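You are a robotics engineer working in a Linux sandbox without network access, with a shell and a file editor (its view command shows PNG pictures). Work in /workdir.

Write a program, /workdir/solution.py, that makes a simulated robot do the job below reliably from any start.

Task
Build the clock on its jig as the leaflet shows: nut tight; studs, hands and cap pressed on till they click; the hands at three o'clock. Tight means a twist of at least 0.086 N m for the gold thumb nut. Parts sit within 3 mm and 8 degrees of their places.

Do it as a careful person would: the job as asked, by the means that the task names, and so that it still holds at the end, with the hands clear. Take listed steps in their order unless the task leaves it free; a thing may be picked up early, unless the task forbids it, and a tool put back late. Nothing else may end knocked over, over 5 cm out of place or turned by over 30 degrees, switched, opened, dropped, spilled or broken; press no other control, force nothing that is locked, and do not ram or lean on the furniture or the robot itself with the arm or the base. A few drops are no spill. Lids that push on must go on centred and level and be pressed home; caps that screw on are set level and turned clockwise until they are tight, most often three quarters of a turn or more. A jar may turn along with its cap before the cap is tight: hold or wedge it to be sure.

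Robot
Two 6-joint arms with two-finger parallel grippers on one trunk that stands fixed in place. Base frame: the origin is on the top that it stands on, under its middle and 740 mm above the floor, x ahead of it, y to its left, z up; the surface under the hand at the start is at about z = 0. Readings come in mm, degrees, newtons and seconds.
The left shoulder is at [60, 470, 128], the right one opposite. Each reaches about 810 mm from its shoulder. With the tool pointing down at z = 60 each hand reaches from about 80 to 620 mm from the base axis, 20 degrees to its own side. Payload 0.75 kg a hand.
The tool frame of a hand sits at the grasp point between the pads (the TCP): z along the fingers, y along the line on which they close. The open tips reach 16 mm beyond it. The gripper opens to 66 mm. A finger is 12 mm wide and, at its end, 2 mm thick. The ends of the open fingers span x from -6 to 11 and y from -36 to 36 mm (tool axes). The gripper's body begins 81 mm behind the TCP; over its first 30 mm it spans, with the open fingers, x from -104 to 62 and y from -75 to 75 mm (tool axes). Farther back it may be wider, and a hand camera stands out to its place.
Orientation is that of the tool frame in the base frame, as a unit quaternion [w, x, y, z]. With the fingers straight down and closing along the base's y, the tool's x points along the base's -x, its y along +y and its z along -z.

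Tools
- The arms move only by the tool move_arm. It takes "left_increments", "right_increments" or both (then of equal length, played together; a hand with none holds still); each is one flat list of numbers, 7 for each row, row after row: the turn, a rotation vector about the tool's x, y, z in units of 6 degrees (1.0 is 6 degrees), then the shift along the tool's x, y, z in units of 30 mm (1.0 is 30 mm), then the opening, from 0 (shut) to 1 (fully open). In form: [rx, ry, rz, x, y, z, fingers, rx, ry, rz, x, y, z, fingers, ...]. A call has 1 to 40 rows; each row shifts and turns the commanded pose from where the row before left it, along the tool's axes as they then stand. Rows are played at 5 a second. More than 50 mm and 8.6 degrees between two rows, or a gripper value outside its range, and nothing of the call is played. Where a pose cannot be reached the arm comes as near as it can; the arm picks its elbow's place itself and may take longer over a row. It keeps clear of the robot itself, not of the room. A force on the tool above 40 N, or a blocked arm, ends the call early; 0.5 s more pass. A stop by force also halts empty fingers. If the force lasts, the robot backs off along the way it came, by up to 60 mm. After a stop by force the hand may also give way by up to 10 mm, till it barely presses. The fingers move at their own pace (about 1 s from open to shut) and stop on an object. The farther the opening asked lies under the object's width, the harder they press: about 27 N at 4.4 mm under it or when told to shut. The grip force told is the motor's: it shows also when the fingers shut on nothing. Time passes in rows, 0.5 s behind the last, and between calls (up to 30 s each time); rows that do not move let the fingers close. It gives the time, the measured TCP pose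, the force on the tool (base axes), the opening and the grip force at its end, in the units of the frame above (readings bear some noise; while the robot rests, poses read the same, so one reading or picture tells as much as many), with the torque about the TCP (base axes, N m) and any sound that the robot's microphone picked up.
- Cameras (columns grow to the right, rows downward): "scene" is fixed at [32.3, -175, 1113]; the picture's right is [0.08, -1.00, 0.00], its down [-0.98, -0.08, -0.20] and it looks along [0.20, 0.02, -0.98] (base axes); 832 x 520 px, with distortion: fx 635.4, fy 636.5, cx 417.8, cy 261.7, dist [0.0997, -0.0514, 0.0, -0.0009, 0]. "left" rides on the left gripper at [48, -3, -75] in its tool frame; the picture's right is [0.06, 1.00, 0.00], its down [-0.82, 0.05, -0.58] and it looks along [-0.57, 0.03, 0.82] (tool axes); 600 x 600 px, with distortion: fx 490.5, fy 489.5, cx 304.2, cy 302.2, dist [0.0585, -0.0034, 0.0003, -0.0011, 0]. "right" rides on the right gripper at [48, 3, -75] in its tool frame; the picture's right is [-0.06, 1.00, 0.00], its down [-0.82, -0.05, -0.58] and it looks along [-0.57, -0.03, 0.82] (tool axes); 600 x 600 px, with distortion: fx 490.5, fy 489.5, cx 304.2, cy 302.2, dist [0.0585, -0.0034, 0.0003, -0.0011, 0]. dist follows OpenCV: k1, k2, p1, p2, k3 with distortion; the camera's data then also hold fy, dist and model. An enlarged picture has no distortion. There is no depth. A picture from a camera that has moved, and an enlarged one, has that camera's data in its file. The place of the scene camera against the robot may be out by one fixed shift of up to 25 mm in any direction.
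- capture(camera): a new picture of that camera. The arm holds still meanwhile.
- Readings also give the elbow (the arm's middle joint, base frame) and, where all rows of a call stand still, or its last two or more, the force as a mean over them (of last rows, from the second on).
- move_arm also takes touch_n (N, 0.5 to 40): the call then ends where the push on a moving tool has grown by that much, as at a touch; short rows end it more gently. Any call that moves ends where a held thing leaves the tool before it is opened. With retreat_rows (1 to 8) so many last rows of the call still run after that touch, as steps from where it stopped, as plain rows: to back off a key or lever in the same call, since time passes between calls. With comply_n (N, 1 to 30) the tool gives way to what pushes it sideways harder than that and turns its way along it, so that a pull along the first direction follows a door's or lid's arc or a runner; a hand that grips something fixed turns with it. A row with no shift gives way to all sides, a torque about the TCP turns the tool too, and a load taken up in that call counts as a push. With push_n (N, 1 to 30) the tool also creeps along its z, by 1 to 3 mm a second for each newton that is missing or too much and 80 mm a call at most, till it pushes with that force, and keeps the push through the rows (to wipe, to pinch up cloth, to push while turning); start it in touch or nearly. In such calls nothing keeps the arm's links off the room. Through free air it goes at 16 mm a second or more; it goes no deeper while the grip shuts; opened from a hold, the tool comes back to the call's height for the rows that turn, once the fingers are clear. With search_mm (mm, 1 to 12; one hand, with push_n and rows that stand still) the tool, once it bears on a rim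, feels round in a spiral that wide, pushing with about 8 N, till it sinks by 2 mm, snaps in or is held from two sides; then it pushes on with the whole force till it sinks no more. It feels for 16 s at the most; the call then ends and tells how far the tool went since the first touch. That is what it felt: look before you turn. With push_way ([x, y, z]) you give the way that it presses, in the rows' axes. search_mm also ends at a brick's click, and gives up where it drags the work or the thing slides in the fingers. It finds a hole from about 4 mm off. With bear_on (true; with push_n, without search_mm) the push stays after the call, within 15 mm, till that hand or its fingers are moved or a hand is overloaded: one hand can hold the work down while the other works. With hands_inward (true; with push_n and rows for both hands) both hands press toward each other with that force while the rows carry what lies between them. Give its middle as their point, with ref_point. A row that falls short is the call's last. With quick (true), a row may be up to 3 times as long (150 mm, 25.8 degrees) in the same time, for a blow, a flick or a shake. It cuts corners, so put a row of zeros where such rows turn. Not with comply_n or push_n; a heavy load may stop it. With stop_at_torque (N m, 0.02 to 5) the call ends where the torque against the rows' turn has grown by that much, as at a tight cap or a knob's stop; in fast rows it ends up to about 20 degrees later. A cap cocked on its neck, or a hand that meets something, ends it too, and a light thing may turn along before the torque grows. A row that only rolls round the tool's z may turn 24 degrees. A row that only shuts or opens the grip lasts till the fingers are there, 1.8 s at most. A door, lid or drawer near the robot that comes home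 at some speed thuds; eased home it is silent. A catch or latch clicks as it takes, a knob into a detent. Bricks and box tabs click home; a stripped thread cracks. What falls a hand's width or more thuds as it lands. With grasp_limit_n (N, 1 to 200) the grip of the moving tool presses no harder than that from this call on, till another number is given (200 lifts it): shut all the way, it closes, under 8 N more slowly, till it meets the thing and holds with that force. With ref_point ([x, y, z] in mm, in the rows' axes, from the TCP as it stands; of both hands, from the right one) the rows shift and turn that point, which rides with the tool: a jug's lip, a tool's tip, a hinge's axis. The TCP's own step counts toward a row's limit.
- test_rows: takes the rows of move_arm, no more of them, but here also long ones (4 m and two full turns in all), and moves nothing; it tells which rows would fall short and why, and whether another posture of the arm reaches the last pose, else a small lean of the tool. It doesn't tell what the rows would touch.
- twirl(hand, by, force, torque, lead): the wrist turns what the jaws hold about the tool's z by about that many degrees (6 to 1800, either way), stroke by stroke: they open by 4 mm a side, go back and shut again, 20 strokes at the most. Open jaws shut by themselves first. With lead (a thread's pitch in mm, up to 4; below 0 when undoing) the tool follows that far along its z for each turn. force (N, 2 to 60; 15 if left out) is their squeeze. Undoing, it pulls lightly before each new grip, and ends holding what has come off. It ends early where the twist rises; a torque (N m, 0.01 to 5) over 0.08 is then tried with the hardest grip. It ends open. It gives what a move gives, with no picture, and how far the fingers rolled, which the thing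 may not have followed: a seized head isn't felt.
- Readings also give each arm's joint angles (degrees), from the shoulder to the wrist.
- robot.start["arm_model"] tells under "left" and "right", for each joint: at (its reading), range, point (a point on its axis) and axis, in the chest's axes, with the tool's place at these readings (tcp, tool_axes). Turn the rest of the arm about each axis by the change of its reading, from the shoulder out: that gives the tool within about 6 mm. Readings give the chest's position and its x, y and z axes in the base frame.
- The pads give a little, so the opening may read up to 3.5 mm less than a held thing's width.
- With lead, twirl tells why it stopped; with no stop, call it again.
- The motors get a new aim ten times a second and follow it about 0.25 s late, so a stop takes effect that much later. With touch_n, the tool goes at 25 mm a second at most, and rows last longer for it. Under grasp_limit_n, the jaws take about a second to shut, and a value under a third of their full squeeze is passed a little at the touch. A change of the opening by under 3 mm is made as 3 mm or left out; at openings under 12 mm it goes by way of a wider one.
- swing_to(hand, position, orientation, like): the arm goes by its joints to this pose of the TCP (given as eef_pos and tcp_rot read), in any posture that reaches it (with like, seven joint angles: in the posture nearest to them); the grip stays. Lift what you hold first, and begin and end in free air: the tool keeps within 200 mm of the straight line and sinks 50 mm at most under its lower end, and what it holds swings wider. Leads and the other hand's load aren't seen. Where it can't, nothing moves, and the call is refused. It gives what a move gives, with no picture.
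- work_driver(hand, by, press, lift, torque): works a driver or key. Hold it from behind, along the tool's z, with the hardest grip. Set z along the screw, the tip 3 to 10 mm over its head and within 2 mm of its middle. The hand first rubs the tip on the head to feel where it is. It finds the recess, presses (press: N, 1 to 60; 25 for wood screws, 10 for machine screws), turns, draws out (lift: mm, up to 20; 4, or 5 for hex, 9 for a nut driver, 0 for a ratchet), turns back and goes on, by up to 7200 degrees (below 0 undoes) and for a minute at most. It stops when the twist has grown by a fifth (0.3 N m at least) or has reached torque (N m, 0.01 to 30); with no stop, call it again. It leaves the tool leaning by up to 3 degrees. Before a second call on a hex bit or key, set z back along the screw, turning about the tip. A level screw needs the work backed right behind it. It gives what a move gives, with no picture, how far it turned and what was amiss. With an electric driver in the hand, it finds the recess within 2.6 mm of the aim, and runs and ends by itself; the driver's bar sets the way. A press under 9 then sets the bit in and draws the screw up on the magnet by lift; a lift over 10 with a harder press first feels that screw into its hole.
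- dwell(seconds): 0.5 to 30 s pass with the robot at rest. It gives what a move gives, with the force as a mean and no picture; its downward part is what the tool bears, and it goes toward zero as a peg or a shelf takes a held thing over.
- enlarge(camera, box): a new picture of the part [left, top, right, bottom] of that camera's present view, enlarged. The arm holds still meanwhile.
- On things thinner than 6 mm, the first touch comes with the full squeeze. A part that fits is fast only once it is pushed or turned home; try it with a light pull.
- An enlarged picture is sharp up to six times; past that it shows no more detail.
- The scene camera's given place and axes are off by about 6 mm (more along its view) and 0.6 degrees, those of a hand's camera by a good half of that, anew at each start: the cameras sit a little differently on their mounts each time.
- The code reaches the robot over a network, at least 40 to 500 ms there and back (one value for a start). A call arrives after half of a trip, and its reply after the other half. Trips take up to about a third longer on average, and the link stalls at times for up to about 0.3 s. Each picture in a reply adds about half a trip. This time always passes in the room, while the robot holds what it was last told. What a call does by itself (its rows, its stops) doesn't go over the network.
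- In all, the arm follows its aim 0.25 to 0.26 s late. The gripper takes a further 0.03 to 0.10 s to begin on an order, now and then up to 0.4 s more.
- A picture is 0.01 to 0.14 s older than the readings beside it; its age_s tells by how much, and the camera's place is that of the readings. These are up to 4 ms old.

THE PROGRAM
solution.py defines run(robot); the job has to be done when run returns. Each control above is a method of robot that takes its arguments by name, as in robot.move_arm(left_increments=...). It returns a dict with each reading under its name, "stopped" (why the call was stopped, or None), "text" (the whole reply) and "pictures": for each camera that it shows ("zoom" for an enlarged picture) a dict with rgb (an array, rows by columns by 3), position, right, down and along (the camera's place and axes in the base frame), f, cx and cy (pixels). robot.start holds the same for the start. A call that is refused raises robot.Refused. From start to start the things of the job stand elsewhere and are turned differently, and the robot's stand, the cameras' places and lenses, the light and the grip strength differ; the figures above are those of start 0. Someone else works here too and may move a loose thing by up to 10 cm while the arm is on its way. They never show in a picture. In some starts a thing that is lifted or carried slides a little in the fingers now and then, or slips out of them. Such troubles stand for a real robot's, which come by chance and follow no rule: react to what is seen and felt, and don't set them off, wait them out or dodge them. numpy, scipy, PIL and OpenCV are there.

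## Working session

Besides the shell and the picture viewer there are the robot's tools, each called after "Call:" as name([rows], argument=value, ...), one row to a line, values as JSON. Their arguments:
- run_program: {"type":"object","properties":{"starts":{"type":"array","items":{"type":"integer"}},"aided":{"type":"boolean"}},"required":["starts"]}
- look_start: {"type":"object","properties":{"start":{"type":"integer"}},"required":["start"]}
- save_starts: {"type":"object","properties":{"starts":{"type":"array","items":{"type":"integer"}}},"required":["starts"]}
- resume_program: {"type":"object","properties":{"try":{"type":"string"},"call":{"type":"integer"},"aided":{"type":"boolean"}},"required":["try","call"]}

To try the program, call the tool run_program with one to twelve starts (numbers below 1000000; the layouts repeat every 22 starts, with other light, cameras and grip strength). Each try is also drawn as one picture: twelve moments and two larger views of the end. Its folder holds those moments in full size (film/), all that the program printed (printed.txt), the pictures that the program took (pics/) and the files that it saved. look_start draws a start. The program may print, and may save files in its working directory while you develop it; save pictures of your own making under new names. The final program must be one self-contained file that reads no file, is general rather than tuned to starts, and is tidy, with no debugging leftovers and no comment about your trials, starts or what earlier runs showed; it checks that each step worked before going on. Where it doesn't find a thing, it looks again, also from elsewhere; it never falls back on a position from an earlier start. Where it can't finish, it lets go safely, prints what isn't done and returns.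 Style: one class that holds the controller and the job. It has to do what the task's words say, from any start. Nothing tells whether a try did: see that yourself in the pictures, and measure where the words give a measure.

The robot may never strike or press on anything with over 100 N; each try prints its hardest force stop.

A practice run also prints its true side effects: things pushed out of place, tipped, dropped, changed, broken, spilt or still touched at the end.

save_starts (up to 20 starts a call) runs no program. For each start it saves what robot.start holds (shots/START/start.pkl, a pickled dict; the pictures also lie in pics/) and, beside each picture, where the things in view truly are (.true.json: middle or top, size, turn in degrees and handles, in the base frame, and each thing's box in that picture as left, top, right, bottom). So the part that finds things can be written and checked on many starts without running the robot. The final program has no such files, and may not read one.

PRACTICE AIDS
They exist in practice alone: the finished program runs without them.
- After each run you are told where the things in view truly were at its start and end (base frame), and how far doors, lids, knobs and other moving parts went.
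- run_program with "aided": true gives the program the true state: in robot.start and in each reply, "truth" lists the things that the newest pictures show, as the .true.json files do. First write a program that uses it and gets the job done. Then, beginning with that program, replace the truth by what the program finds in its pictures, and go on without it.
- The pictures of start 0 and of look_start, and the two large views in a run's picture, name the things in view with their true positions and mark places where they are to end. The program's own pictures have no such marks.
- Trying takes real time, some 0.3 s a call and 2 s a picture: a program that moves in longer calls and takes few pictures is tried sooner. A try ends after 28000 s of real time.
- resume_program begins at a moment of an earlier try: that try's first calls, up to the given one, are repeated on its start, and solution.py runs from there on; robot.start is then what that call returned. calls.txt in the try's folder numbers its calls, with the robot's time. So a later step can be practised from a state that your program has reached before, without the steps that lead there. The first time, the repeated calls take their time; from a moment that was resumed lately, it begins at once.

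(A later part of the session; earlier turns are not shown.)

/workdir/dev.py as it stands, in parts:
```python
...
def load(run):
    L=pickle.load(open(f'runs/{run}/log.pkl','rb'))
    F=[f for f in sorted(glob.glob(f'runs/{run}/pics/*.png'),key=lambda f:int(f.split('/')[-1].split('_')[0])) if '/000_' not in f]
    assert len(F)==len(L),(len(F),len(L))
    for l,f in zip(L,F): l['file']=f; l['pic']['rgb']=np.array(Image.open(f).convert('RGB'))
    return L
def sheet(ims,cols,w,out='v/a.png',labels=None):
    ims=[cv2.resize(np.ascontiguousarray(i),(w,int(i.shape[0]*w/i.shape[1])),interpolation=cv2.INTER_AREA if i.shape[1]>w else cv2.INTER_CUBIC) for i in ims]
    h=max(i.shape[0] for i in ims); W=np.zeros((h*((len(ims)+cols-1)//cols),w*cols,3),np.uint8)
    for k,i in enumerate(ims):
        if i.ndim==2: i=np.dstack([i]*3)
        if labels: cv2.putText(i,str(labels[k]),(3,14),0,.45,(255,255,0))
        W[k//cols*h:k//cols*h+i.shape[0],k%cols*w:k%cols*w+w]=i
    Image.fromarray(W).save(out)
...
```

```bash
cd /workdir && ls && ls src runs && cat src/a_geometry.py
```

```text
base.py
dev.py
dial_ortho.npy
dialm.py
err.pkl
err.py
err2.py
err3.py
fing.py
jigm.py
kin.py
lib.py
matm.py
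mont.py
ortho.py
pics
rings.py
runs
shape.py
shots
solution.py
src
start0
t_scan.py
v
vis.py
runs:
003_start1
004_start1
005_start1
006_start1
007_start1
007_start13
007_start8

src:
a_geometry.py
b_shapes.py
c_vision.py
"""Builds the puddle pour clock on its jig, in the order of its leaflet.

Things are found by fitting the outlines of their known shapes to the edges in a picture.  Every
picture of the hand's camera also corrects a model of the arm's own errors.  Units are mm, degrees
and newtons; a pose is a 4 x 4 matrix.
"""
import itertools
from types import SimpleNamespace

import cv2
import numpy as np
from numpy.linalg import inv, norm
from scipy.spatial.transform import Rotation


# ---------------------------------------------------------------------------------------- poses

def turn(vector):
    return cv2.Rodrigues(np.radians(np.asarray(vector, float)))[0]


def rx(angle):
    return turn((angle, 0, 0))


def ry(angle):
    return turn((0, angle, 0))


def rz(angle):
    return turn((0, 0, angle))


def pose(rotation=np.eye(3), position=(0, 0, 0)):
    T = np.eye(4)
    T[:3, :3], T[:3, 3] = rotation, position
    return T


def shift(x=0.0, y=0.0, z=0.0):
    return pose(position=(x, y, z))


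def raised(T, height):
    return shift(z=height) @ T


def apply(T, points):
    return np.asarray(points, float) @ T[:3, :3].T + T[:3, 3]


def nudge(T, step):
    """T shifted by step[:3] and turned about its own origin by step[3:], both in the outer axes."""
    return pose(turn(step[3:6]) @ T[:3, :3], T[:3, 3] + step[:3])


def gap(A, B):
    """The step that nudges B to A."""
    return np.r_[A[:3, 3] - B[:3, 3], Rotation.from_matrix(A[:3, :3] @ B[:3, :3].T).as_rotvec(degrees=True)]


def wrap(angle):
    return (angle + 180) % 360 - 180


def heading(vector):
    return np.degrees(np.arctan2(vector[1], vector[0]))


def yaw_of(T):
    return heading(T[:2, 0])


def tilt_of(T):
    return np.degrees(np.arccos(np.clip(T[2, 2], -1, 1)))


def spread(*sigmas):
    """Covariance of a step with these standard deviations."""
    return np.diag(np.maximum(sigmas, 1e-3) ** 2)


# ------------------------------------------------------------------------------------- the arms

TIP = 16.0              # the finger tips lie this far beyond the TCP
OPEN = 66.0
UPPER_ARM = np.array([59.55, 0, 300])
FOREARM = 300.0
FLANGE = pose(ry(90), (199.7, 0, 0))
JOINT_RANGE = np.array([(-175, 175), (-104, 70), (18, 178), (-175, 175), (-105, 126), (-175, 175)], float)


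def shoulder(side):
    """side is 1 for the right arm and -1 for the left one."""
    return np.array([60.0, -470.0 * side, 128.0])


def links(q, side):
    """Poses of the six links and of the tool."""
    chain = [pose(rz(side * q[0]), shoulder(side))]
    for step in (pose(ry(q[1])), pose(ry(q[2] - 90), UPPER_ARM), pose(rx(side * q[3]), (FOREARM, 0, 0)),
                 pose(ry(q[4])), pose(rx(side * q[5])), FLANGE):
        chain.append(chain[-1] @ step)
    return chain


def jacobian(q, side):
    """The tool's step for one degree of each joint."""
    chain = links(q, side)
    axes = np.array([T[:3, k] * (1 if k == 1 else side) for T, k in zip(chain, (2, 1, 1, 0, 1, 0))])
    levers = [chain[-1][:3, 3] - T[:3, 3] for T in chain[:6]]
    return np.vstack([np.radians(np.cross(axes, levers)).T, axes.T])


def joints(T, side, bend=1):
    """Joint angles for the tool pose T; bend is the sign of the wrist's middle joint."""
    wrist = (T @ inv(FLANGE))[:3, 3] - shoulder(side)
    reach, upper = norm(wrist), norm(UPPER_ARM)
    at_shoulder, at_elbow = np.degrees(np.arccos(np.clip(
        [(upper ** 2 + reach ** 2 - FOREARM ** 2) / (2 * upper * reach),
         (upper ** 2 + FOREARM ** 2 - reach ** 2) / (2 * upper * FOREARM)], -1, 1)))
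    crank = heading(UPPER_ARM[[2, 0]])
    swing = heading(wrist)
    lift = 90 - np.degrees(np.arcsin(wrist[2] / reach)) - at_shoulder - crank
    elbow = 180 - at_elbow + crank
    R = (rz(swing) @ ry(lift + elbow - 90)).T @ T[:3, :3] @ FLANGE[:3, :3].T
    return np.array([side * swing, lift, elbow, side * heading((-bend * R[2, 0], bend * R[1, 0])),
                     bend * np.degrees(np.arccos(np.clip(R[0, 0], -1, 1))),
                     side * heading((bend * R[0, 2], bend * R[0, 1]))])


def tool_at(tips, yaw, lean=0.0, roll=0.0):
    """Tool pose with the finger tips at a point.  The camera faces along yaw; with lean 0 the fingers
    point down, with a lean below 0 they point ahead."""
    return pose(rz(yaw) @ ry(180 + lean) @ rz(roll), tips) @ shift(z=-TIP)
```

```bash
cd /workdir && cat src/b_shapes.py
```

```text
# ------------------------------------------------------------------------------------- outlines
# An outline is an array of edge points.  A row holds the place, the edge's direction, and the mix of
# red, green and blue that grows from the edge's left to its right (zeros where either may be).
# A shape is a function that gives a thing's outline as seen from an eye in the thing's own frame.

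ANY = np.zeros(3)
DARK = np.ones(3) / 3
LIGHT = -DARK
BLACK = np.array([0.0, 0.3, 0.7])
BLUE = np.array([0.9, 0.0, -0.4])
GOLD = np.array([-0.55, 0.0, 0.7])
RED = np.array([-0.5, 0.7, 0.0])
WOOD = np.array([-0.5, 0.0, 0.8])

NEST_Z = 24.0           # floor of the jig's nest
POST_Z = 44.0           # tops of the jig's posts, on which the dial lies
POSTS = [rz(60 * k) @ (80.5, 0, 0) for k in range(6)]
PIN = np.array([85.0, 0, 0])
STAND_Z = 40.0          # the dial's underside on its stand
DIAL_R, DIAL_H, HOLE_RING = 88.0, 6.0, 67.0
CASE_H, THREAD_TOP, SHAFT_TOP = 16.0, 38.0, 61.0
MAT_Z = 11.0

# The thin white rings of the dial's pattern: middle, half axes, turn, third harmonic in per cent.
RINGS = [(-38.98, -0.45, 10.44, 15.51, 169.8, -1.0, 1.4), (-19.08, 37.35, 8.28, 10.56, 101.4, -0.8, -2.1),
         (-13.47, -37.18, 9.80, 11.72, 26.4, -0.4, -0.1), (-0.06, -1.99, 13.35, 17.95, 43.4, 0.2, -0.5),
         (21.94, 29.34, 12.20, 13.03, 48.2, 0.0, 0.1), (28.84, -32.03, 9.76, 12.88, 93.7, -1.1, 1.8)]


def kind(radius, side, height, colour, bore=0.0, blade=(), peg=0.0):
    """A small round part.  Its frame lies in the middle of its underside (a stud's peg is below that),
    side is the height of its upright wall, and a blade is given by (length, half width) along x."""
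    return SimpleNamespace(radius=radius, side=side, height=height, colour=colour, bore=bore, blade=blade, peg=peg)


KINDS = {
    "rubber washer": kind(13.0, 4.0, 4.0, BLACK, bore=4.3),
    "steel washer": kind(14.5, 1.6, 1.6, ANY, bore=4.3),
    "nut": kind(12.0, 9.6, 10.0, GOLD, bore=4.3),
    "gold stud": kind(8.9, 9.5, 12.0, GOLD, peg=5.0),
    "pearl stud": kind(6.5, 9.5, 12.0, LIGHT, peg=5.0),
    "hour hand": kind(7.5, 8.0, 8.0, RED, bore=2.5, blade=((10, 3.7), (30.4, 6.0), (42.6, 0.4))),
    "minute hand": kind(7.0, 8.0, 8.0, LIGHT, bore=1.7, blade=((10, 2.4), (44, 3.6), (61.5, 0.4))),
    "cap": kind(6.0, 8.6, 10.0, BLACK),
}

# The places of the kit's mat, from its middle.
POCKETS = [("rubber washer", (30, 72, 20), 0), ("steel washer", (30, 18, 20), 0), ("nut", (30, -34, MAT_Z), 0),
           ("hour hand", (85, 72, MAT_Z), -90), ("minute hand", (115, -70, MAT_Z), 90), ("cap", (60, -78, MAT_Z), 0)]
STUD_POCKETS = [(x, y, MAT_Z) for x in (-23, -69, -115) for y in (72, 24, -24, -72)]


def line(a, b, count, colour=ANY):
    a, b = np.asarray(a, float), np.asarray(b, float)
    along = (np.arange(count)[:, None] + 0.5) / count
    return np.c_[a + along * (b - a), np.tile(np.r_[(b - a) / norm(b - a), colour], (count, 1))]


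def arc(centre, radius, count, colour=ANY, start=0.0, end=360.0):
    angle = np.radians(start + (end - start) * (np.arange(count) + 0.5) / count)
    cos, sin, zero = np.cos(angle), np.sin(angle), np.zeros(count)
    return np.c_[centre + radius * np.c_[cos, sin, zero], -sin, cos, zero, np.tile(colour, (count, 1))]


def moved(T, outline):
    return np.c_[apply(T, outline[:, :3]), outline[:, 3:6] @ T[:3, :3].T, outline[:, 6:]]


def placed(T, shape):
    return lambda eye: moved(T, shape(apply(inv(T), eye)))


def joined(shapes):
    return lambda eye: np.vstack([shape(eye) for shape in shapes])


def drum(eye, radius, low, high, colour, count=12, centre=np.zeros(3), far=True, near=True):
    """Outline of an upright cylinder: its sides, the far rim of its top and the near rim of its foot."""
    towards = heading(eye - centre)
    half = np.degrees(np.arccos(min(radius / max(norm((eye - centre)[:2]), 1e-6), 0.999)))
    foot, top = centre + (0, 0, low), centre + (0, 0, high)
    left, right = (rz(towards + angle) @ (radius, 0, 0) for angle in (half, -half))
    parts = [line(foot + left, top + left, count // 3, colour), line(top + right, foot + right, count // 3, colour)]
    if far:
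        parts.append(arc(top, radius, count, colour, towards + half, towards + 360 - half))
    if near:
        parts.append(arc(foot, radius, count, colour, towards - half, towards + half))
    return np.vstack(parts)


def slab(eye, half_x, half_y, low, high, colour, count):
    """Outline of a flat box."""
    sides = []
    for k in range(4):
        R = rz(90 * k)
        out, along = (half_y, half_x) if k % 2 else (half_x, half_y)
        z = low if (R.T @ eye)[0] > out else high
        sides.append(line(R @ (out, 4 - along, z), R @ (out, along - 4, z), count, colour))
    return np.vstack(sides)


def not_behind(outline, eye, centre, radius):
    """The points of an outline that a level disc doesn't hide."""
    points = outline[:, :3]
    part = (centre[2] - points[:, 2]) / (eye[2] - points[:, 2])
    crossing = points + part[:, None] * (eye - points)
    return outline[(part < 0) | (norm((crossing - centre)[:, :2], axis=1) > radius)]


def finger_outline(width):
    parts = []
    for side in (1, -1):
        mirror = np.array([1, side, 1])
        outer, near, far = (np.array([x, width / 2 + y, TIP]) for x, y in ((5, 1.86), (5, -0.1), (-5, -0.1)))
        back, flank = np.array([0.198, 0.444, -1]), np.array([-0.363, 0.102, -1])
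        for a, b, count in ((outer + 28 * back, outer + back, 24), (near - (1, 0, 0), far + (1, 0, 0), 10),
                            (far + flank, far + 40 * flank, 24)):
            parts.append(line(a * mirror, b * mirror, count, side * DARK))
    return np.vstack(parts)


def jig_shape(eye):
    parts = [slab(eye, 95.3, 95.3, 0, 7, WOOD, 28), drum(eye, 2.2, POST_Z + 4, POST_Z + 9.2, RED, 9, PIN, near=False)]
    parts += [arc(rz(90 * k) @ (82.5, 82.5, 8), 3.9, 12, -WOOD) for k in range(4)]
    parts += [arc(post + (0, 0, POST_Z + 0.3), 6.9, 12) for post in POSTS[1:]]
    return np.vstack(parts)


def shaft_shape(eye, above=CASE_H):
    """The movement's stepped shaft from a height up."""
    steps = ((3.9, CASE_H, THREAD_TOP - 1, GOLD), (2.5, THREAD_TOP + 1, 46, LIGHT), (1.7, 48, 54, GOLD), (1, 56, 60, ANY))
    return np.vstack([drum(eye, radius, max(low, above), high, colour, 18, far=False, near=low == above)
                      for radius, low, high, colour in steps if high > above + 2])


def movement_shape(eye):
    """The hanger points along x."""
    hanger = np.vstack([line((31, -10.3, 1), (46, -10.3, 1), 5, -WOOD), line((46, 10.3, 1), (31, 10.3, 1), 5, -WOOD),
                        line((54.1, -4, 1), (54.1, 4, 1), 4, -WOOD), arc(np.array([44.7, 0, 1]), 4, 8, WOOD)])
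    return np.vstack([slab(eye, 27.6, 27.6, 0.6, 15, DARK, 16), not_behind(hanger, eye, (0, 0, CASE_H), 33),
                      drum(eye, 3.9, CASE_H, THREAD_TOP - 1, GOLD, 18, far=False)])


def hole_place(hour):
    return rz(-30 * hour) @ (HOLE_RING, 0, DIAL_H)


def ring_outline(ring, scale, colour, count=24):
    x, y, a, b, angle, cos3, sin3 = ring

    def at(t):
        size = scale * (1 + (cos3 * np.cos(3 * t) + sin3 * np.sin(3 * t)) / 100)
        return np.c_[a * size * np.cos(t), b * size * np.sin(t), 0 * t] @ rz(angle).T + (x, y, DIAL_H)

    around = np.arange(count) * 2 * np.pi / count
    ahead = at(around + 1e-4) - at(around)
    return np.c_[at(around), ahead / norm(ahead, axis=1)[:, None], np.tile(colour, (count, 1))]


DIAL_FACE = np.vstack(
    [arc(np.array([0, 0, DIAL_H]), DIAL_R, 160, DARK, 3, 357), line((81, 3.3, DIAL_H), (88, 3.3, DIAL_H), 3, DARK),
     line((88, -3.3, DIAL_H), (81, -3.3, DIAL_H), 3, DARK)]
    + [arc(hole_place(hour), 3.18 if hour % 3 else 4.4, 12, LIGHT) for hour in range(12)]
    + [ring_outline(ring, scale, colour) for ring in RINGS for scale, colour in ((1.06, LIGHT), (0.94, DARK))])


def dial_shape(eye):
    """The notch, at twelve o'clock, points along x."""
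    return DIAL_FACE


def part_shape(name, count=18):
    part = KINDS[name]

    def shape(eye):
        parts = [drum(eye, part.radius, 0, part.side, part.colour, count)]
        if part.blade:
            parts.append(arc(np.array([0, 0, part.height]), part.bore, 10, DARK))
            corners = [(x, -y, 1) for x, y in part.blade] + [(x, y, 1) for x, y in part.blade[::-1]]
            blade = np.vstack([line(corners[k], corners[k + 1], count // 2, part.colour) for k in (0, 1, 3, 4)])
            parts.append(not_behind(blade, eye, (0, 0, part.height), part.radius + 1))
        return np.vstack(parts)

    return shape


def mat_shape(eye):
    return slab(eye, 145, 100, 0, MAT_Z, BLUE, 30)
```

```bash
cd /workdir && cat src/c_vision.py; cat dev.py; cat base.py; cat t_scan.py
```

```text
# ------------------------------------------------------------------------------------- pictures

def new_view(picture):
    left, _, right = np.linalg.svd(np.array([picture["right"], picture["down"], picture["along"]], float).T)
    image = cv2.GaussianBlur(picture["rgb"].astype(np.float32), (0, 0), 0.9)
    return SimpleNamespace(
        image=image * (170 / max(np.percentile(image, 95), 85)), camera=pose(left @ right, picture["position"]),
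        focal=np.array([picture["f"], picture.get("fy", picture["f"])]), centre=np.array([picture["cx"], picture["cy"]]),
        lens=np.array(picture.get("dist", np.zeros(5)), float), hidden=np.zeros(image.shape[:2], np.uint8))


def pixels(view, points):
    """Where points, given in the camera's frame, show."""
    depth = np.maximum(points[..., 2], 1)
    x, y = points[..., 0] / depth, points[..., 1] / depth
    k1, k2, p1, p2 = view.lens[:4]
    r2 = np.minimum(x * x + y * y, 1)
    k = 1 + k1 * r2 + k2 * r2 * r2
    return np.stack([x * k + 2 * p1 * x * y + p2 * (r2 + 2 * x * x),
                     y * k + p1 * (r2 + 2 * y * y) + 2 * p2 * x * y], -1) * view.focal + view.centre


def sample(image, at):
    at = at.astype(np.float32)
    return cv2.remap(image, at[..., 0], at[..., 1], cv2.INTER_LINEAR, borderMode=cv2.BORDER_REPLICATE)


def in_sight(view, at):
    inside = (at > 3).all(1) & (at < np.array(view.hidden.shape[::-1]) - 4).all(1)
    return inside & (sample(view.hidden, at[None])[0] == 0)


def hide(view, corners, margin=4):
    """Leaves the polygon with these corners (pixels) out of all later fits."""
    corners = np.round(np.clip(corners, -5000, 5000)).astype(np.int32).reshape(-1, 1, 2)
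    cv2.fillPoly(view.hidden, [corners], 255)
    cv2.polylines(view.hidden, [corners], True, 255, 2 * margin)


def from_above(view, low, high, grain):
    """The view as a camera in the same place would have it that looks straight down on the bench
    between the corners low and high, with grain mm to a pixel."""
    eye = view.camera[:3, 3]
    x, y = np.meshgrid(np.arange(high[0], low[0], -grain), np.arange(high[1], low[1], -grain), indexing="ij")
    at = pixels(view, apply(inv(view.camera), np.stack([x, y, 0 * x], -1)))
    outside = ((at < 1) | (at > np.array(view.hidden.shape[::-1]) - 2)).any(2)
    return SimpleNamespace(
        image=sample(view.image, at), camera=pose(rz(-90) @ rx(180), eye), focal=np.full(2, eye[2] / grain),
        centre=np.array([high[1] - eye[1], high[0] - eye[0]]) / grain, lens=np.zeros(5),
        hidden=np.maximum(sample(view.hidden, at), 255 * outside.astype(np.uint8)))


def drawn(view, T, outline):
    """Pixels and normals of an outline whose frame is at T in the camera's frame."""
    at = pixels(view, apply(T, outline[:, :3]))
    along = pixels(view, apply(T, outline[:, :3] + 0.05 * outline[:, 3:6])) - at
    return at, along[:, ::-1] * (-1, 1) / (norm(along, axis=1)[:, None] + 1e-12)


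def pixel_rates(view, locate, x, outline):
    """How the outline's pixels change with each element of x: points by 2 by elements."""
    at = [pixels(view, apply(locate(x + step), outline[:, :3])) for step in np.vstack([0 * x, 1e-3 * np.eye(len(x))])]
    return np.stack(at[1:] - at[0], -1) / 1e-3


def slopes(view, stride):
    """The colour gradients of a view at a coarser grain, evened out in strength."""
    image = cv2.GaussianBlur(view.image, (0, 0), 0.6 * stride)[::stride, ::stride]
    slope = np.concatenate([cv2.Sobel(image, -1, 1, 0), cv2.Sobel(image, -1, 0, 1)], 2) / 8
    slope /= np.sqrt((slope ** 2).sum(2, keepdims=True) / 3 + 16)
    return (slope * (view.hidden[::stride, ::stride, None] == 0)).astype(np.float32)


def match_map(slope, at, normals, colours, reach):
    """How well an outline matches at every shift of up to reach pixels."""
    at = np.round(at).astype(int)
    use = (at >= -reach).all(1) & (at < np.array(slope.shape[1::-1]) + reach).all(1)
    if not use.any():
        return np.zeros((2 * reach + 1, 2 * reach + 1), np.float32)
    at, weights = at[use], (normals[use, :, None] * colours[use, None]).reshape(-1, 6)
    low, high = at.min(0), at.max(0) + 1
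    stamp = np.zeros((high[1] - low[1], high[0] - low[0], 6), np.float32)
    np.add.at(stamp, (at[:, 1] - low[1], at[:, 0] - low[0]), weights)
    area = np.zeros((stamp.shape[0] + 2 * reach, stamp.shape[1] + 2 * reach, 6), np.float32)
    first = np.maximum(low - reach, 0)
    piece = slope[first[1]:high[1] + reach, first[0]:high[0] + reach]
    x, y = first - low + reach
    area[y:y + piece.shape[0], x:x + piece.shape[1]] = piece
    return sum(cv2.matchTemplate(area[..., k:k + 3].copy(), stamp[..., k:k + 3].copy(), cv2.TM_CCORR) for k in (0, 3))


def rough_steps(view, shape, locate, prior, most=3):
    """The likeliest steps within the prior, by a search over shifts and the main other changes of the outline."""
    zero = np.zeros(len(prior))
    outline = shape(inv(locate(zero))[:3, 3])
    seen = in_sight(view, drawn(view, locate(zero), outline)[0])
    if seen.sum() < 8 or not outline[:, 6:].any():
        return [zero], 8
    root = np.linalg.cholesky(prior)
    rates = pixel_rates(view, locate, zero, outline[seen]) @ root
    common = rates.mean(0)
    reach = 3 * np.linalg.svd(common)[1][0]
    if reach < 5:
        return [zero], 5
    to_step = np.linalg.pinv(common, 1e-3)
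    rest = (rates @ (np.eye(len(prior)) - to_step @ common)).reshape(-1, len(prior)) / np.sqrt(seen.sum())
    _, sizes, modes = np.linalg.svd(rest, full_matrices=False)
    stride = 3 if reach > 40 else 2
    slope, reach = slopes(view, stride), int(min(reach, 150) / stride) + 1
    counts = [min(int(size / stride * 1.5 + 0.3), limit) for size, limit in zip(sizes, (4, 2, 1))]
    found = []
    for amounts in itertools.product(*(np.arange(-n, n + 1) * 2.5 / (n + 0.5) for n in counts)):
        step = np.array(amounts) @ modes[:3]
        scores = match_map(slope, *(a / b for a, b in zip(drawn(view, locate(root @ step), outline), (stride, 1))),
                           outline[:, 6:], reach)
        _, score, _, where = cv2.minMaxLoc(scores)
        found.append((score, root @ (step + to_step @ (np.array(where) - reach) * stride)))
    found.sort(key=lambda entry: -entry[0])
    return [step for _, step in found[:most]], 2 * stride + 1


def edge_offsets(view, at, normals, colours, reach):
    """How far along its normal the nearest fitting edge lies from each point, and whether there is one."""
    pitch = max(0.5, reach / 12)
    way = np.arange(-reach - 2 * pitch, reach + 2.1 * pitch, pitch)
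    across = at[:, None] + normals[:, None] * way[:, None]
    profile = sum(sample(view.image, across + side * normals[:, None, ::-1] * (1, -1)) for side in (-1.5, 0, 1.5)) / 3
    slope = (profile[:, 2:] - profile[:, :-2]) / (2 * pitch)
    strength = np.where(colours.any(1)[:, None], (slope * colours[:, None]).sum(2), np.sqrt((slope ** 2).mean(2)))
    before, here, after, way = strength[:, :-2], strength[:, 1:-1], strength[:, 2:], way[2:-2]
    peaks = (here >= before) & (here > after) & (here > 1.8)
    best = np.argmax(peaks * np.sqrt(np.abs(here)) * np.exp(-0.5 * (way / reach) ** 2), 1)
    pick = np.arange(len(at)), best
    fine = 0.5 * (before - after)[pick] / np.minimum((before - 2 * here + after)[pick], -1e-6)
    return way[best] + pitch * np.clip(fine, -1, 1), peaks[pick]


def refine(view, shape, locate, prior, step, reach):
    """Draws the outline onto the nearest edges.  The share of its points that end on one is the fit's match."""
    stiffness = inv(prior)
    for reach in (reach, reach, 0.7 * reach, 3, 2.5, 2.5):
        outline = shape(inv(locate(step))[:3, 3])
        at, normals = drawn(view, locate(step), outline)
        seen = in_sight(view, at)
        offsets, found = edge_offsets(view, at, normals, outline[:, 6:], reach)
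        rates = np.einsum("pi,pik->pk", normals, pixel_rates(view, locate, step, outline))
        change = np.zeros(len(step))
        for width in (reach, reach / 2, reach / 2.5):
            weights = (found & seen) / (1 + ((offsets - rates @ change) / width) ** 2) ** 2
            information = rates.T @ (rates * weights[:, None]) + stiffness
            change = np.linalg.solve(information, rates.T @ (weights * offsets) - stiffness @ step)
        step = step + change
    on_edge = found & seen & (abs(offsets - rates @ change) < 1.2)
    return SimpleNamespace(step=step, covariance=inv(information), match=on_edge.sum() / max(seen.sum(), 16),
                           surprise=np.sqrt(step @ stiffness @ step), at=at[seen], on_edge=on_edge[seen])


def align(view, shape, locate, prior):
    """Fits a shape to a view.  locate(step) is its pose in the camera's frame, prior the step's covariance."""
    steps, reach = rough_steps(view, shape, locate, prior)
    return max((refine(view, shape, locate, prior, step, reach) for step in steps),
               key=lambda fit: fit.on_edge.sum() - fit.surprise ** 2 / 2)


def fit_pose(view, shape, guess, prior):
    """Fits a shape near a guessed pose, in the frame in which the view's camera is given."""
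    to_camera = inv(view.camera)
    fit = align(view, shape, lambda step: to_camera @ nudge(guess, step), prior)
    fit.pose = nudge(guess, fit.step)
    return fit


def scan(view, shape, height, low, high, yaws, grain, most=4, lying=np.eye(4)):
    """Fits of the likeliest places of a shape anywhere between the corners low and high, the best first."""
    above = from_above(view, np.subtract(low, 60 * grain), np.add(high, 60 * grain), grain)
    slope, to_camera = slopes(above, 1), inv(above.camera)
    middle, half = np.r_[np.add(low, high) / 2, height], np.subtract(high, low) / 2
    pitch = grain * (1 - height / above.camera[2, 3])
    reach = int(max(half) / pitch)
    way = (reach - np.arange(2 * reach + 1)) * pitch
    maps = []
    for yaw in yaws:
        T = to_camera @ pose(rz(yaw), middle) @ lying
        outline = shape(inv(T)[:3, 3])
        maps.append(match_map(slope, *drawn(above, T, outline), outline[:, 6:], reach))
    scores, turns = np.max(maps, 0) * np.outer(abs(way) <= half[0], abs(way) <= half[1]), np.argmax(maps, 0)
    fits = []
    for _ in range(most):
        _, score, _, (column, row) = cv2.minMaxLoc(scores)
        cv2.circle(scores, (column, row), 10, 0, -1)
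        guess = pose(rz(yaws[turns[row, column]]), middle + (way[row], way[column], 0)) @ lying
        fits.append(fit_pose(view, shape, guess, spread(grain, grain, view.doubt, 0, 0, 4 * (len(yaws) > 1))))
        fits[-1].score = score / len(outline)
    return sorted(fits, key=lambda fit: -fit.match * fit.score)


import pickle,glob,json,numpy as np,cv2
from PIL import Image
np.set_printoptions(suppress=True,linewidth=200,precision=2)
def load(run):
    L=pickle.load(open(f'runs/{run}/log.pkl','rb'))
    F=[f for f in sorted(glob.glob(f'runs/{run}/pics/*.png'),key=lambda f:int(f.split('/')[-1].split('_')[0])) if '/000_' not in f]
    assert len(F)==len(L),(len(F),len(L))
    for l,f in zip(L,F): l['file']=f; l['pic']['rgb']=np.array(Image.open(f).convert('RGB'))
    return L
def sheet(ims,cols,w,out='v/a.png',labels=None):
    ims=[cv2.resize(np.ascontiguousarray(i),(w,int(i.shape[0]*w/i.shape[1])),interpolation=cv2.INTER_AREA if i.shape[1]>w else cv2.INTER_CUBIC) for i in ims]
    h=max(i.shape[0] for i in ims); W=np.zeros((h*((len(ims)+cols-1)//cols),w*cols,3),np.uint8)
    for k,i in enumerate(ims):
        if i.ndim==2: i=np.dstack([i]*3)
        if labels: cv2.putText(i,str(labels[k]),(3,14),0,.45,(255,255,0))
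        W[k//cols*h:k//cols*h+i.shape[0],k%cols*w:k%cols*w+w]=i
    Image.fromarray(W).save(out)
def bright(im,g=.6): return (255*(im/255.)**g).astype(np.uint8)
import numpy as np, cv2, time, pickle
from scipy.spatial.transform import Rotation as Rot
DOWN=np.diag([-1.,1.,-1.])
def rot(axis,deg):
    return Rot.from_rotvec(np.radians(deg)*np.asarray(axis,float)/np.linalg.norm(axis)).as_matrix()
def rz(d): return rot([0,0,1],d)
def ry(d): return rot([0,1,0],d)
def rx(d): return rot([1,0,0],d)
def rv(R): return np.degrees(Rot.from_matrix(R).as_rotvec())
def qm(q): return Rot.from_quat([q[1],q[2],q[3],q[0]]).as_matrix()
class Arm:
    def __init__(s,robot,side):
        s.r=robot; s.side=side; s.last=robot.start
        s.p,s.R=s.read(); s.g=min(1,robot.start[side+'_gripper_width']/66); s.log=[]; s.n=0
    def read(s):
        return np.array(s.last[s.side+'_eef_pos']),qm(s.last[s.side+'_tcp_rot'])
    def rows(s,p,R=None,g=None,step=30,turn=7,n=1):
        R=s.R if R is None else R; p=np.array(p,float)
        if g is not None: s.g=g
        v=rv(s.R.T@R); d=p-s.p
        n=max(n,int(np.ceil(np.linalg.norm(d)/step)),int(np.ceil(np.linalg.norm(v)/turn)))
        out=[]
        for i in range(n):
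            out.append([*(v/n/6),*(s.R.T@d/n/30),s.g])
            s.R=s.R@Rot.from_rotvec(np.radians(v/n)).as_matrix()
        s.p=p
        return out
    def play(s,rows,tag='',**k):
        for i in range(0,len(rows),40):
            s.last=s.r.move_arm(**{s.side+'_increments':[float(x) for r in rows[i:i+40] for x in r]},**k)
        s.show(tag)
        if s.last['stopped'] or 'out of reach' in s.last['text']: s.p,s.R=s.read()
        return s.last
    def show(s,tag=''):
        p,R=s.read(); L=s.last
        extra=[l for l in L['text'].split('\n') if not l.startswith(('time_s','left_','right_','chest','right joints','left joints','hardest','stops so far','stopped'))]
        print(tag,L['time_s'],'p',p,'err',(p-s.p).round(1),rv(R@s.R.T).round(1),'F',L[s.side+'_contact_force'],'w',L[s.side+'_gripper_width'],L[s.side+'_gripper_force'],'q',L[s.side+'_joint angles'],L['stopped'],extra)
    def go(s,p,R=None,g=None,tag='',step=30,turn=7,n=1,**k):
        return s.play(s.rows(p,R,g,step,turn,n),tag,**k)
    def snap(s,tag='',cam=None,box=None):
        cam=cam or s.side
        r=s.r.capture(camera=cam) if box is None else s.r.enlarge(camera=cam,box=[int(b) for b in box])
        pic=list(r['pictures'].values())[0]
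        Arm.count+=1
        print('pic',Arm.count,tag)
        Arm.pics.append(dict(n=Arm.count,tag=tag,cam=cam,last={k:v for k,v in s.last.items() if k!='pictures'},truth=r.get('truth'),pic={k:v for k,v in pic.items() if k!='rgb'}))
        pickle.dump(Arm.pics,open('log.pkl','wb'))
        return pic
Arm.count=0; Arm.pics=[]
def project(c,P):
    P=np.atleast_2d(np.asarray(P,float)); M=np.array([c['right'],c['down'],c['along']],float)
    q=(P-np.array(c['position']))@M.T; x=q[:,0]/q[:,2]; y=q[:,1]/q[:,2]
    d=c.get('dist'); 
    if d is not None:
        r2=x*x+y*y; k=1+d[0]*r2+d[1]*r2*r2
        x,y=x*k+2*d[2]*x*y+d[3]*(r2+2*x*x),y*k+d[2]*(r2+2*y*y)+2*d[3]*x*y
    return np.stack([c['f']*x+c['cx'],c.get('fy',c['f'])*y+c['cy']],1)
from dev import *; from lib import *
import time,sys
for side in (1,-1):
  for q in ([20,10,90,30,60,-50],[70,-10,140,-60,-50,100]): print(joints(links(q,side)[-1],side,np.sign(q[4])))
ims=[]
for n in range(22):
    s=pickle.load(open(f'shots/{n}/start.pkl','rb')); v=new_view(s['pictures']['scene']); v.doubt=10
    T={a['name']:a for a in json.load(open(f'shots/{n}/pics/000_scene.true.json'))['things']}
    t=time.time(); o=''
    mat=joined([mat_shape]+[placed(pose(rz(y),p),part_shape(k,9)) for k,p,y in POCKETS]+[placed(shift(*p),part_shape('pearl stud',6)) for p in STUD_POCKETS])
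    for name,sh,h,yaws in (('dial',dial_shape,40,range(0,360,5)),('mat',mat,0,range(-30,31,3)),('jig',jig_shape,0,range(-12,13,2)),('mov',movement_shape,0,range(0,360,10))):
        F=scan(v,sh,h,(100,-550),(650,250),list(yaws),2)
        f=F[0]; o+=' | %s %s %4.0f m%.2f s%.2f (%.2f %.2f)'%(name,f.pose[:3,3].round().astype(int),yaw_of(f.pose),f.match,f.score,F[1].match,F[1].score)
    print(n,o,T['poured dial']['yaw']+90,T['steel washer']['yaw']-90,T['clock movement']['yaw']+90,'%.1f'%(time.time()-t))
```

View /workdir/start0/pics/000_scene.png

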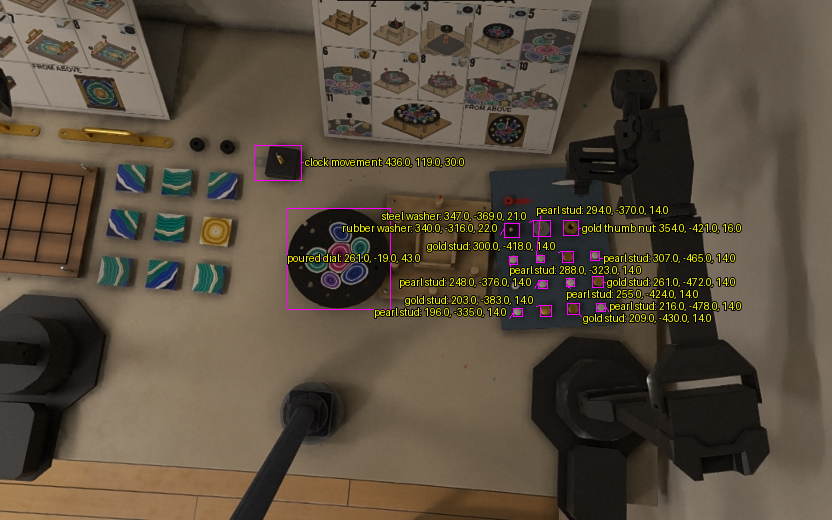

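```bash
cd /workdir && ls runs/007_start1/pics | head -60; python3 -c "
from dev import *
L=load('007_start1')
sheet([L[i]['pic']['rgb'] for i in (0,1,2,3,5,8,33,36,39)],3,500)
"; cat err2.py; cat fing.py | head -60
```

```text
000_left.json
000_left.png
000_right.json
000_right.png
000_scene.json
000_scene.png
001_zoom.json
001_zoom.png
002_zoom.json
002_zoom.png
003_zoom.json
003_zoom.png
004_zoom.json
004_zoom.png
008_right.json
008_right.png
010_right.json
010_right.png
012_right.json
012_right.png
014_right.json
014_right.png
017_right.json
017_right.png
019_right.json
019_right.png
021_right.json
021_right.png
024_right.json
024_right.png
026_right.json
026_right.png
028_right.json
028_right.png
031_right.json
031_right.png
033_right.json
033_right.png
035_right.json
035_right.png
037_right.json
037_right.png
039_right.json
039_right.png
041_right.json
041_right.png
044_right.json
044_right.png
046_right.json
046_right.png
048_right.json
048_right.png
050_right.json
050_right.png
052_right.json
052_right.png
054_right.json
054_right.png
057_right.json
057_right.png
from dev import *; from kin import *
from scipy.optimize import least_squares
out=pickle.load(open('err.pkl','rb'))
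for n in (0,1,2,8):
    s=pickle.load(open(f'shots/{n}/start.pkl','rb'))
    for sd,k in (('right',-1),('left',1)):
        T=pose(qm(s[sd+'_tcp_rot']),s[sd+'_eef_pos']); C=inv(T)@View(s['pictures'][sd]).T
        print(n,sd,diff(fk(q6(s,sd),k),T),untwist(C),[s['pictures'][sd][a] for a in ('f','cx','cy')])
for r,bad in (('007_start1',[2]),('007_start8',[2]),('007_start13',[3,7])):
    D=[d for i,d in enumerate(out[r]) if i not in bad]
    def res(x,sig):
        o=[]
        for l,Tr,Tc in D:
            q=q6(l); J=jac(q); Ts=chain(q); T=Ts[-1]
            tau=J.T@np.r_[l['right_contact_force'],np.array(l['right_moment'])*1000*np.pi/180]/100
            g=J[2]/8
            dq=x[:6]+x[6:12]*g+x[12:18]*tau
            Tt=twist(x[24:30])@fk(q+dq)@twist(x[18:24])
            d=diff(Tc@inv(Tr)@T,Tt); o.append(d/[.15,.15,.15,.04,.04,.04])
        return np.r_[np.ravel(o),x/sig]
    for name,sg in (('off',[2,1e-3,1e-3,4,3,1,.5]),('grav',[2,1,1e-3,4,3,1,.5]),('tau',[2,1,1,4,3,1,.5]),('base',[2,1,1,4,3,10,2])):
        sig=np.repeat(sg,[6,6,6,3,3,3,3])
        s=least_squares(res,np.zeros(30),args=(sig,),x_scale=sig); e=s.fun[:-30].reshape(-1,6)*[.15,.15,.15,.04,.04,.04]
        print(r,name,e[:9].std(0),e[9:].std(0))
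        if name in('tau',): print(s.x.reshape(5,6))
from dev import *; from kin import *
from scipy.optimize import least_squares
def fingers(w,p):
    E=[]
    x1,x2,z1,z2,y0,th,ax,ay,dx,dy=p
    for s in (1,-1):
        y=w/2+y0; F=np.array([1,s,1])
        a=np.array([x1,y+th,z1]); b=np.array([x1,y,z1]); c=np.array([x2,y,z2])
        A=np.array([ax,ay,-1]); Dd=np.array([dx,dy,-1])
        for u,v,n in ((a+28*A,a+1*A,24),(b+.1*(c-b),c+.1*(b-c),10),(c+Dd,c+40*Dd,24)): E.append(line(u*F,v*F,n,s*GREY))
    return np.vstack(E)
p0=np.array([6,-6,16,16,0,1.5,.2,.45,-.38,.08])
V=[]
for r in ('007_start1','007_start8','007_start13'):
    vs=[]
    for l in load(r)[41:45]:
        v=View(l['pic']); v.w=l['last']['right_gripper_width']; v.C=inv(pose(qm(l['last']['right_tcp_rot']),l['last']['right_eef_pos']))@v.T; vs.append(v)
    print([v.w for v in vs]); V.append(vs)
for n in range(0,22,2):
    s=pickle.load(open(f'shots/{n}/start.pkl','rb'))
    for sd in ('right','left'):
        v=View(s['pictures'][sd]); v.w=s[sd+'_gripper_width']; v.C=inv(pose(qm(s[sd+'_tcp_rot']),s[sd+'_eef_pos']))@v.T; V.append([v])
p=p0.copy(); X=np.zeros((len(V),6))
for k,vs in enumerate(V):
    v=vs[0]; d,sc=search(v,*place(inv(v.C),fingers(v.w,p)),40,4); X[k,:3]=-v.C[:3,:2]@d/v.f[0]*95
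for L in (25,16,10,5,3,2):
    obs=[]
    for k,vs in enumerate(V):
        for v in vs:
            P,Tn,W=place(inv(twist(X[k])@vs[0].C),fingers(v.w,p)); u=v.px(P); t=v.px(P+.05*Tn)-u; t/=np.linalg.norm(t,axis=1)[:,None]; n=t[:,::-1]*[-1,1]
            off,ok,st=v.edges(u,n,W,L); obs.append((k,v,u+n*off[:,None],n,ok))
    def res(z):
        p=z[:10]; X=z[10:].reshape(-1,6); Fs={}
        o=[((v.px(ap(inv(twist(X[k])@V[k][0].C),(Fs[v.w] if v.w in Fs else Fs.setdefault(v.w,fingers(v.w,p)))[:,:3]))-u)*n).sum(1)*ok for k,v,u,n,ok in obs]
        return np.r_[np.concatenate(o),(X/[6,6,6,1,1,1]).ravel(),(p-p0)/[3,3,3,3,1,1,.1,.1,.1,.1]]
    s=least_squares(res,np.r_[p,X.ravel()],loss='cauchy',f_scale=L/3,max_nfev=6); p=s.x[:10]; X=s.x[10:].reshape(-1,6)
    print(L,p.round(3).tolist(),np.median(abs(s.fun[:12*116])))
print(X[:3],X[3:].mean(0),X[3:].std(0)); 
ims=[]
for k,v,u,n,ok in obs[:4]+obs[8:12]:
    ims.append(draw(v,dict(u=v.px(place(inv(twist(X[k])@V[k][0].C),fingers(v.w,p))[0]),good=ok))[120:420,100:500])
sheet(ims,4,450)
```

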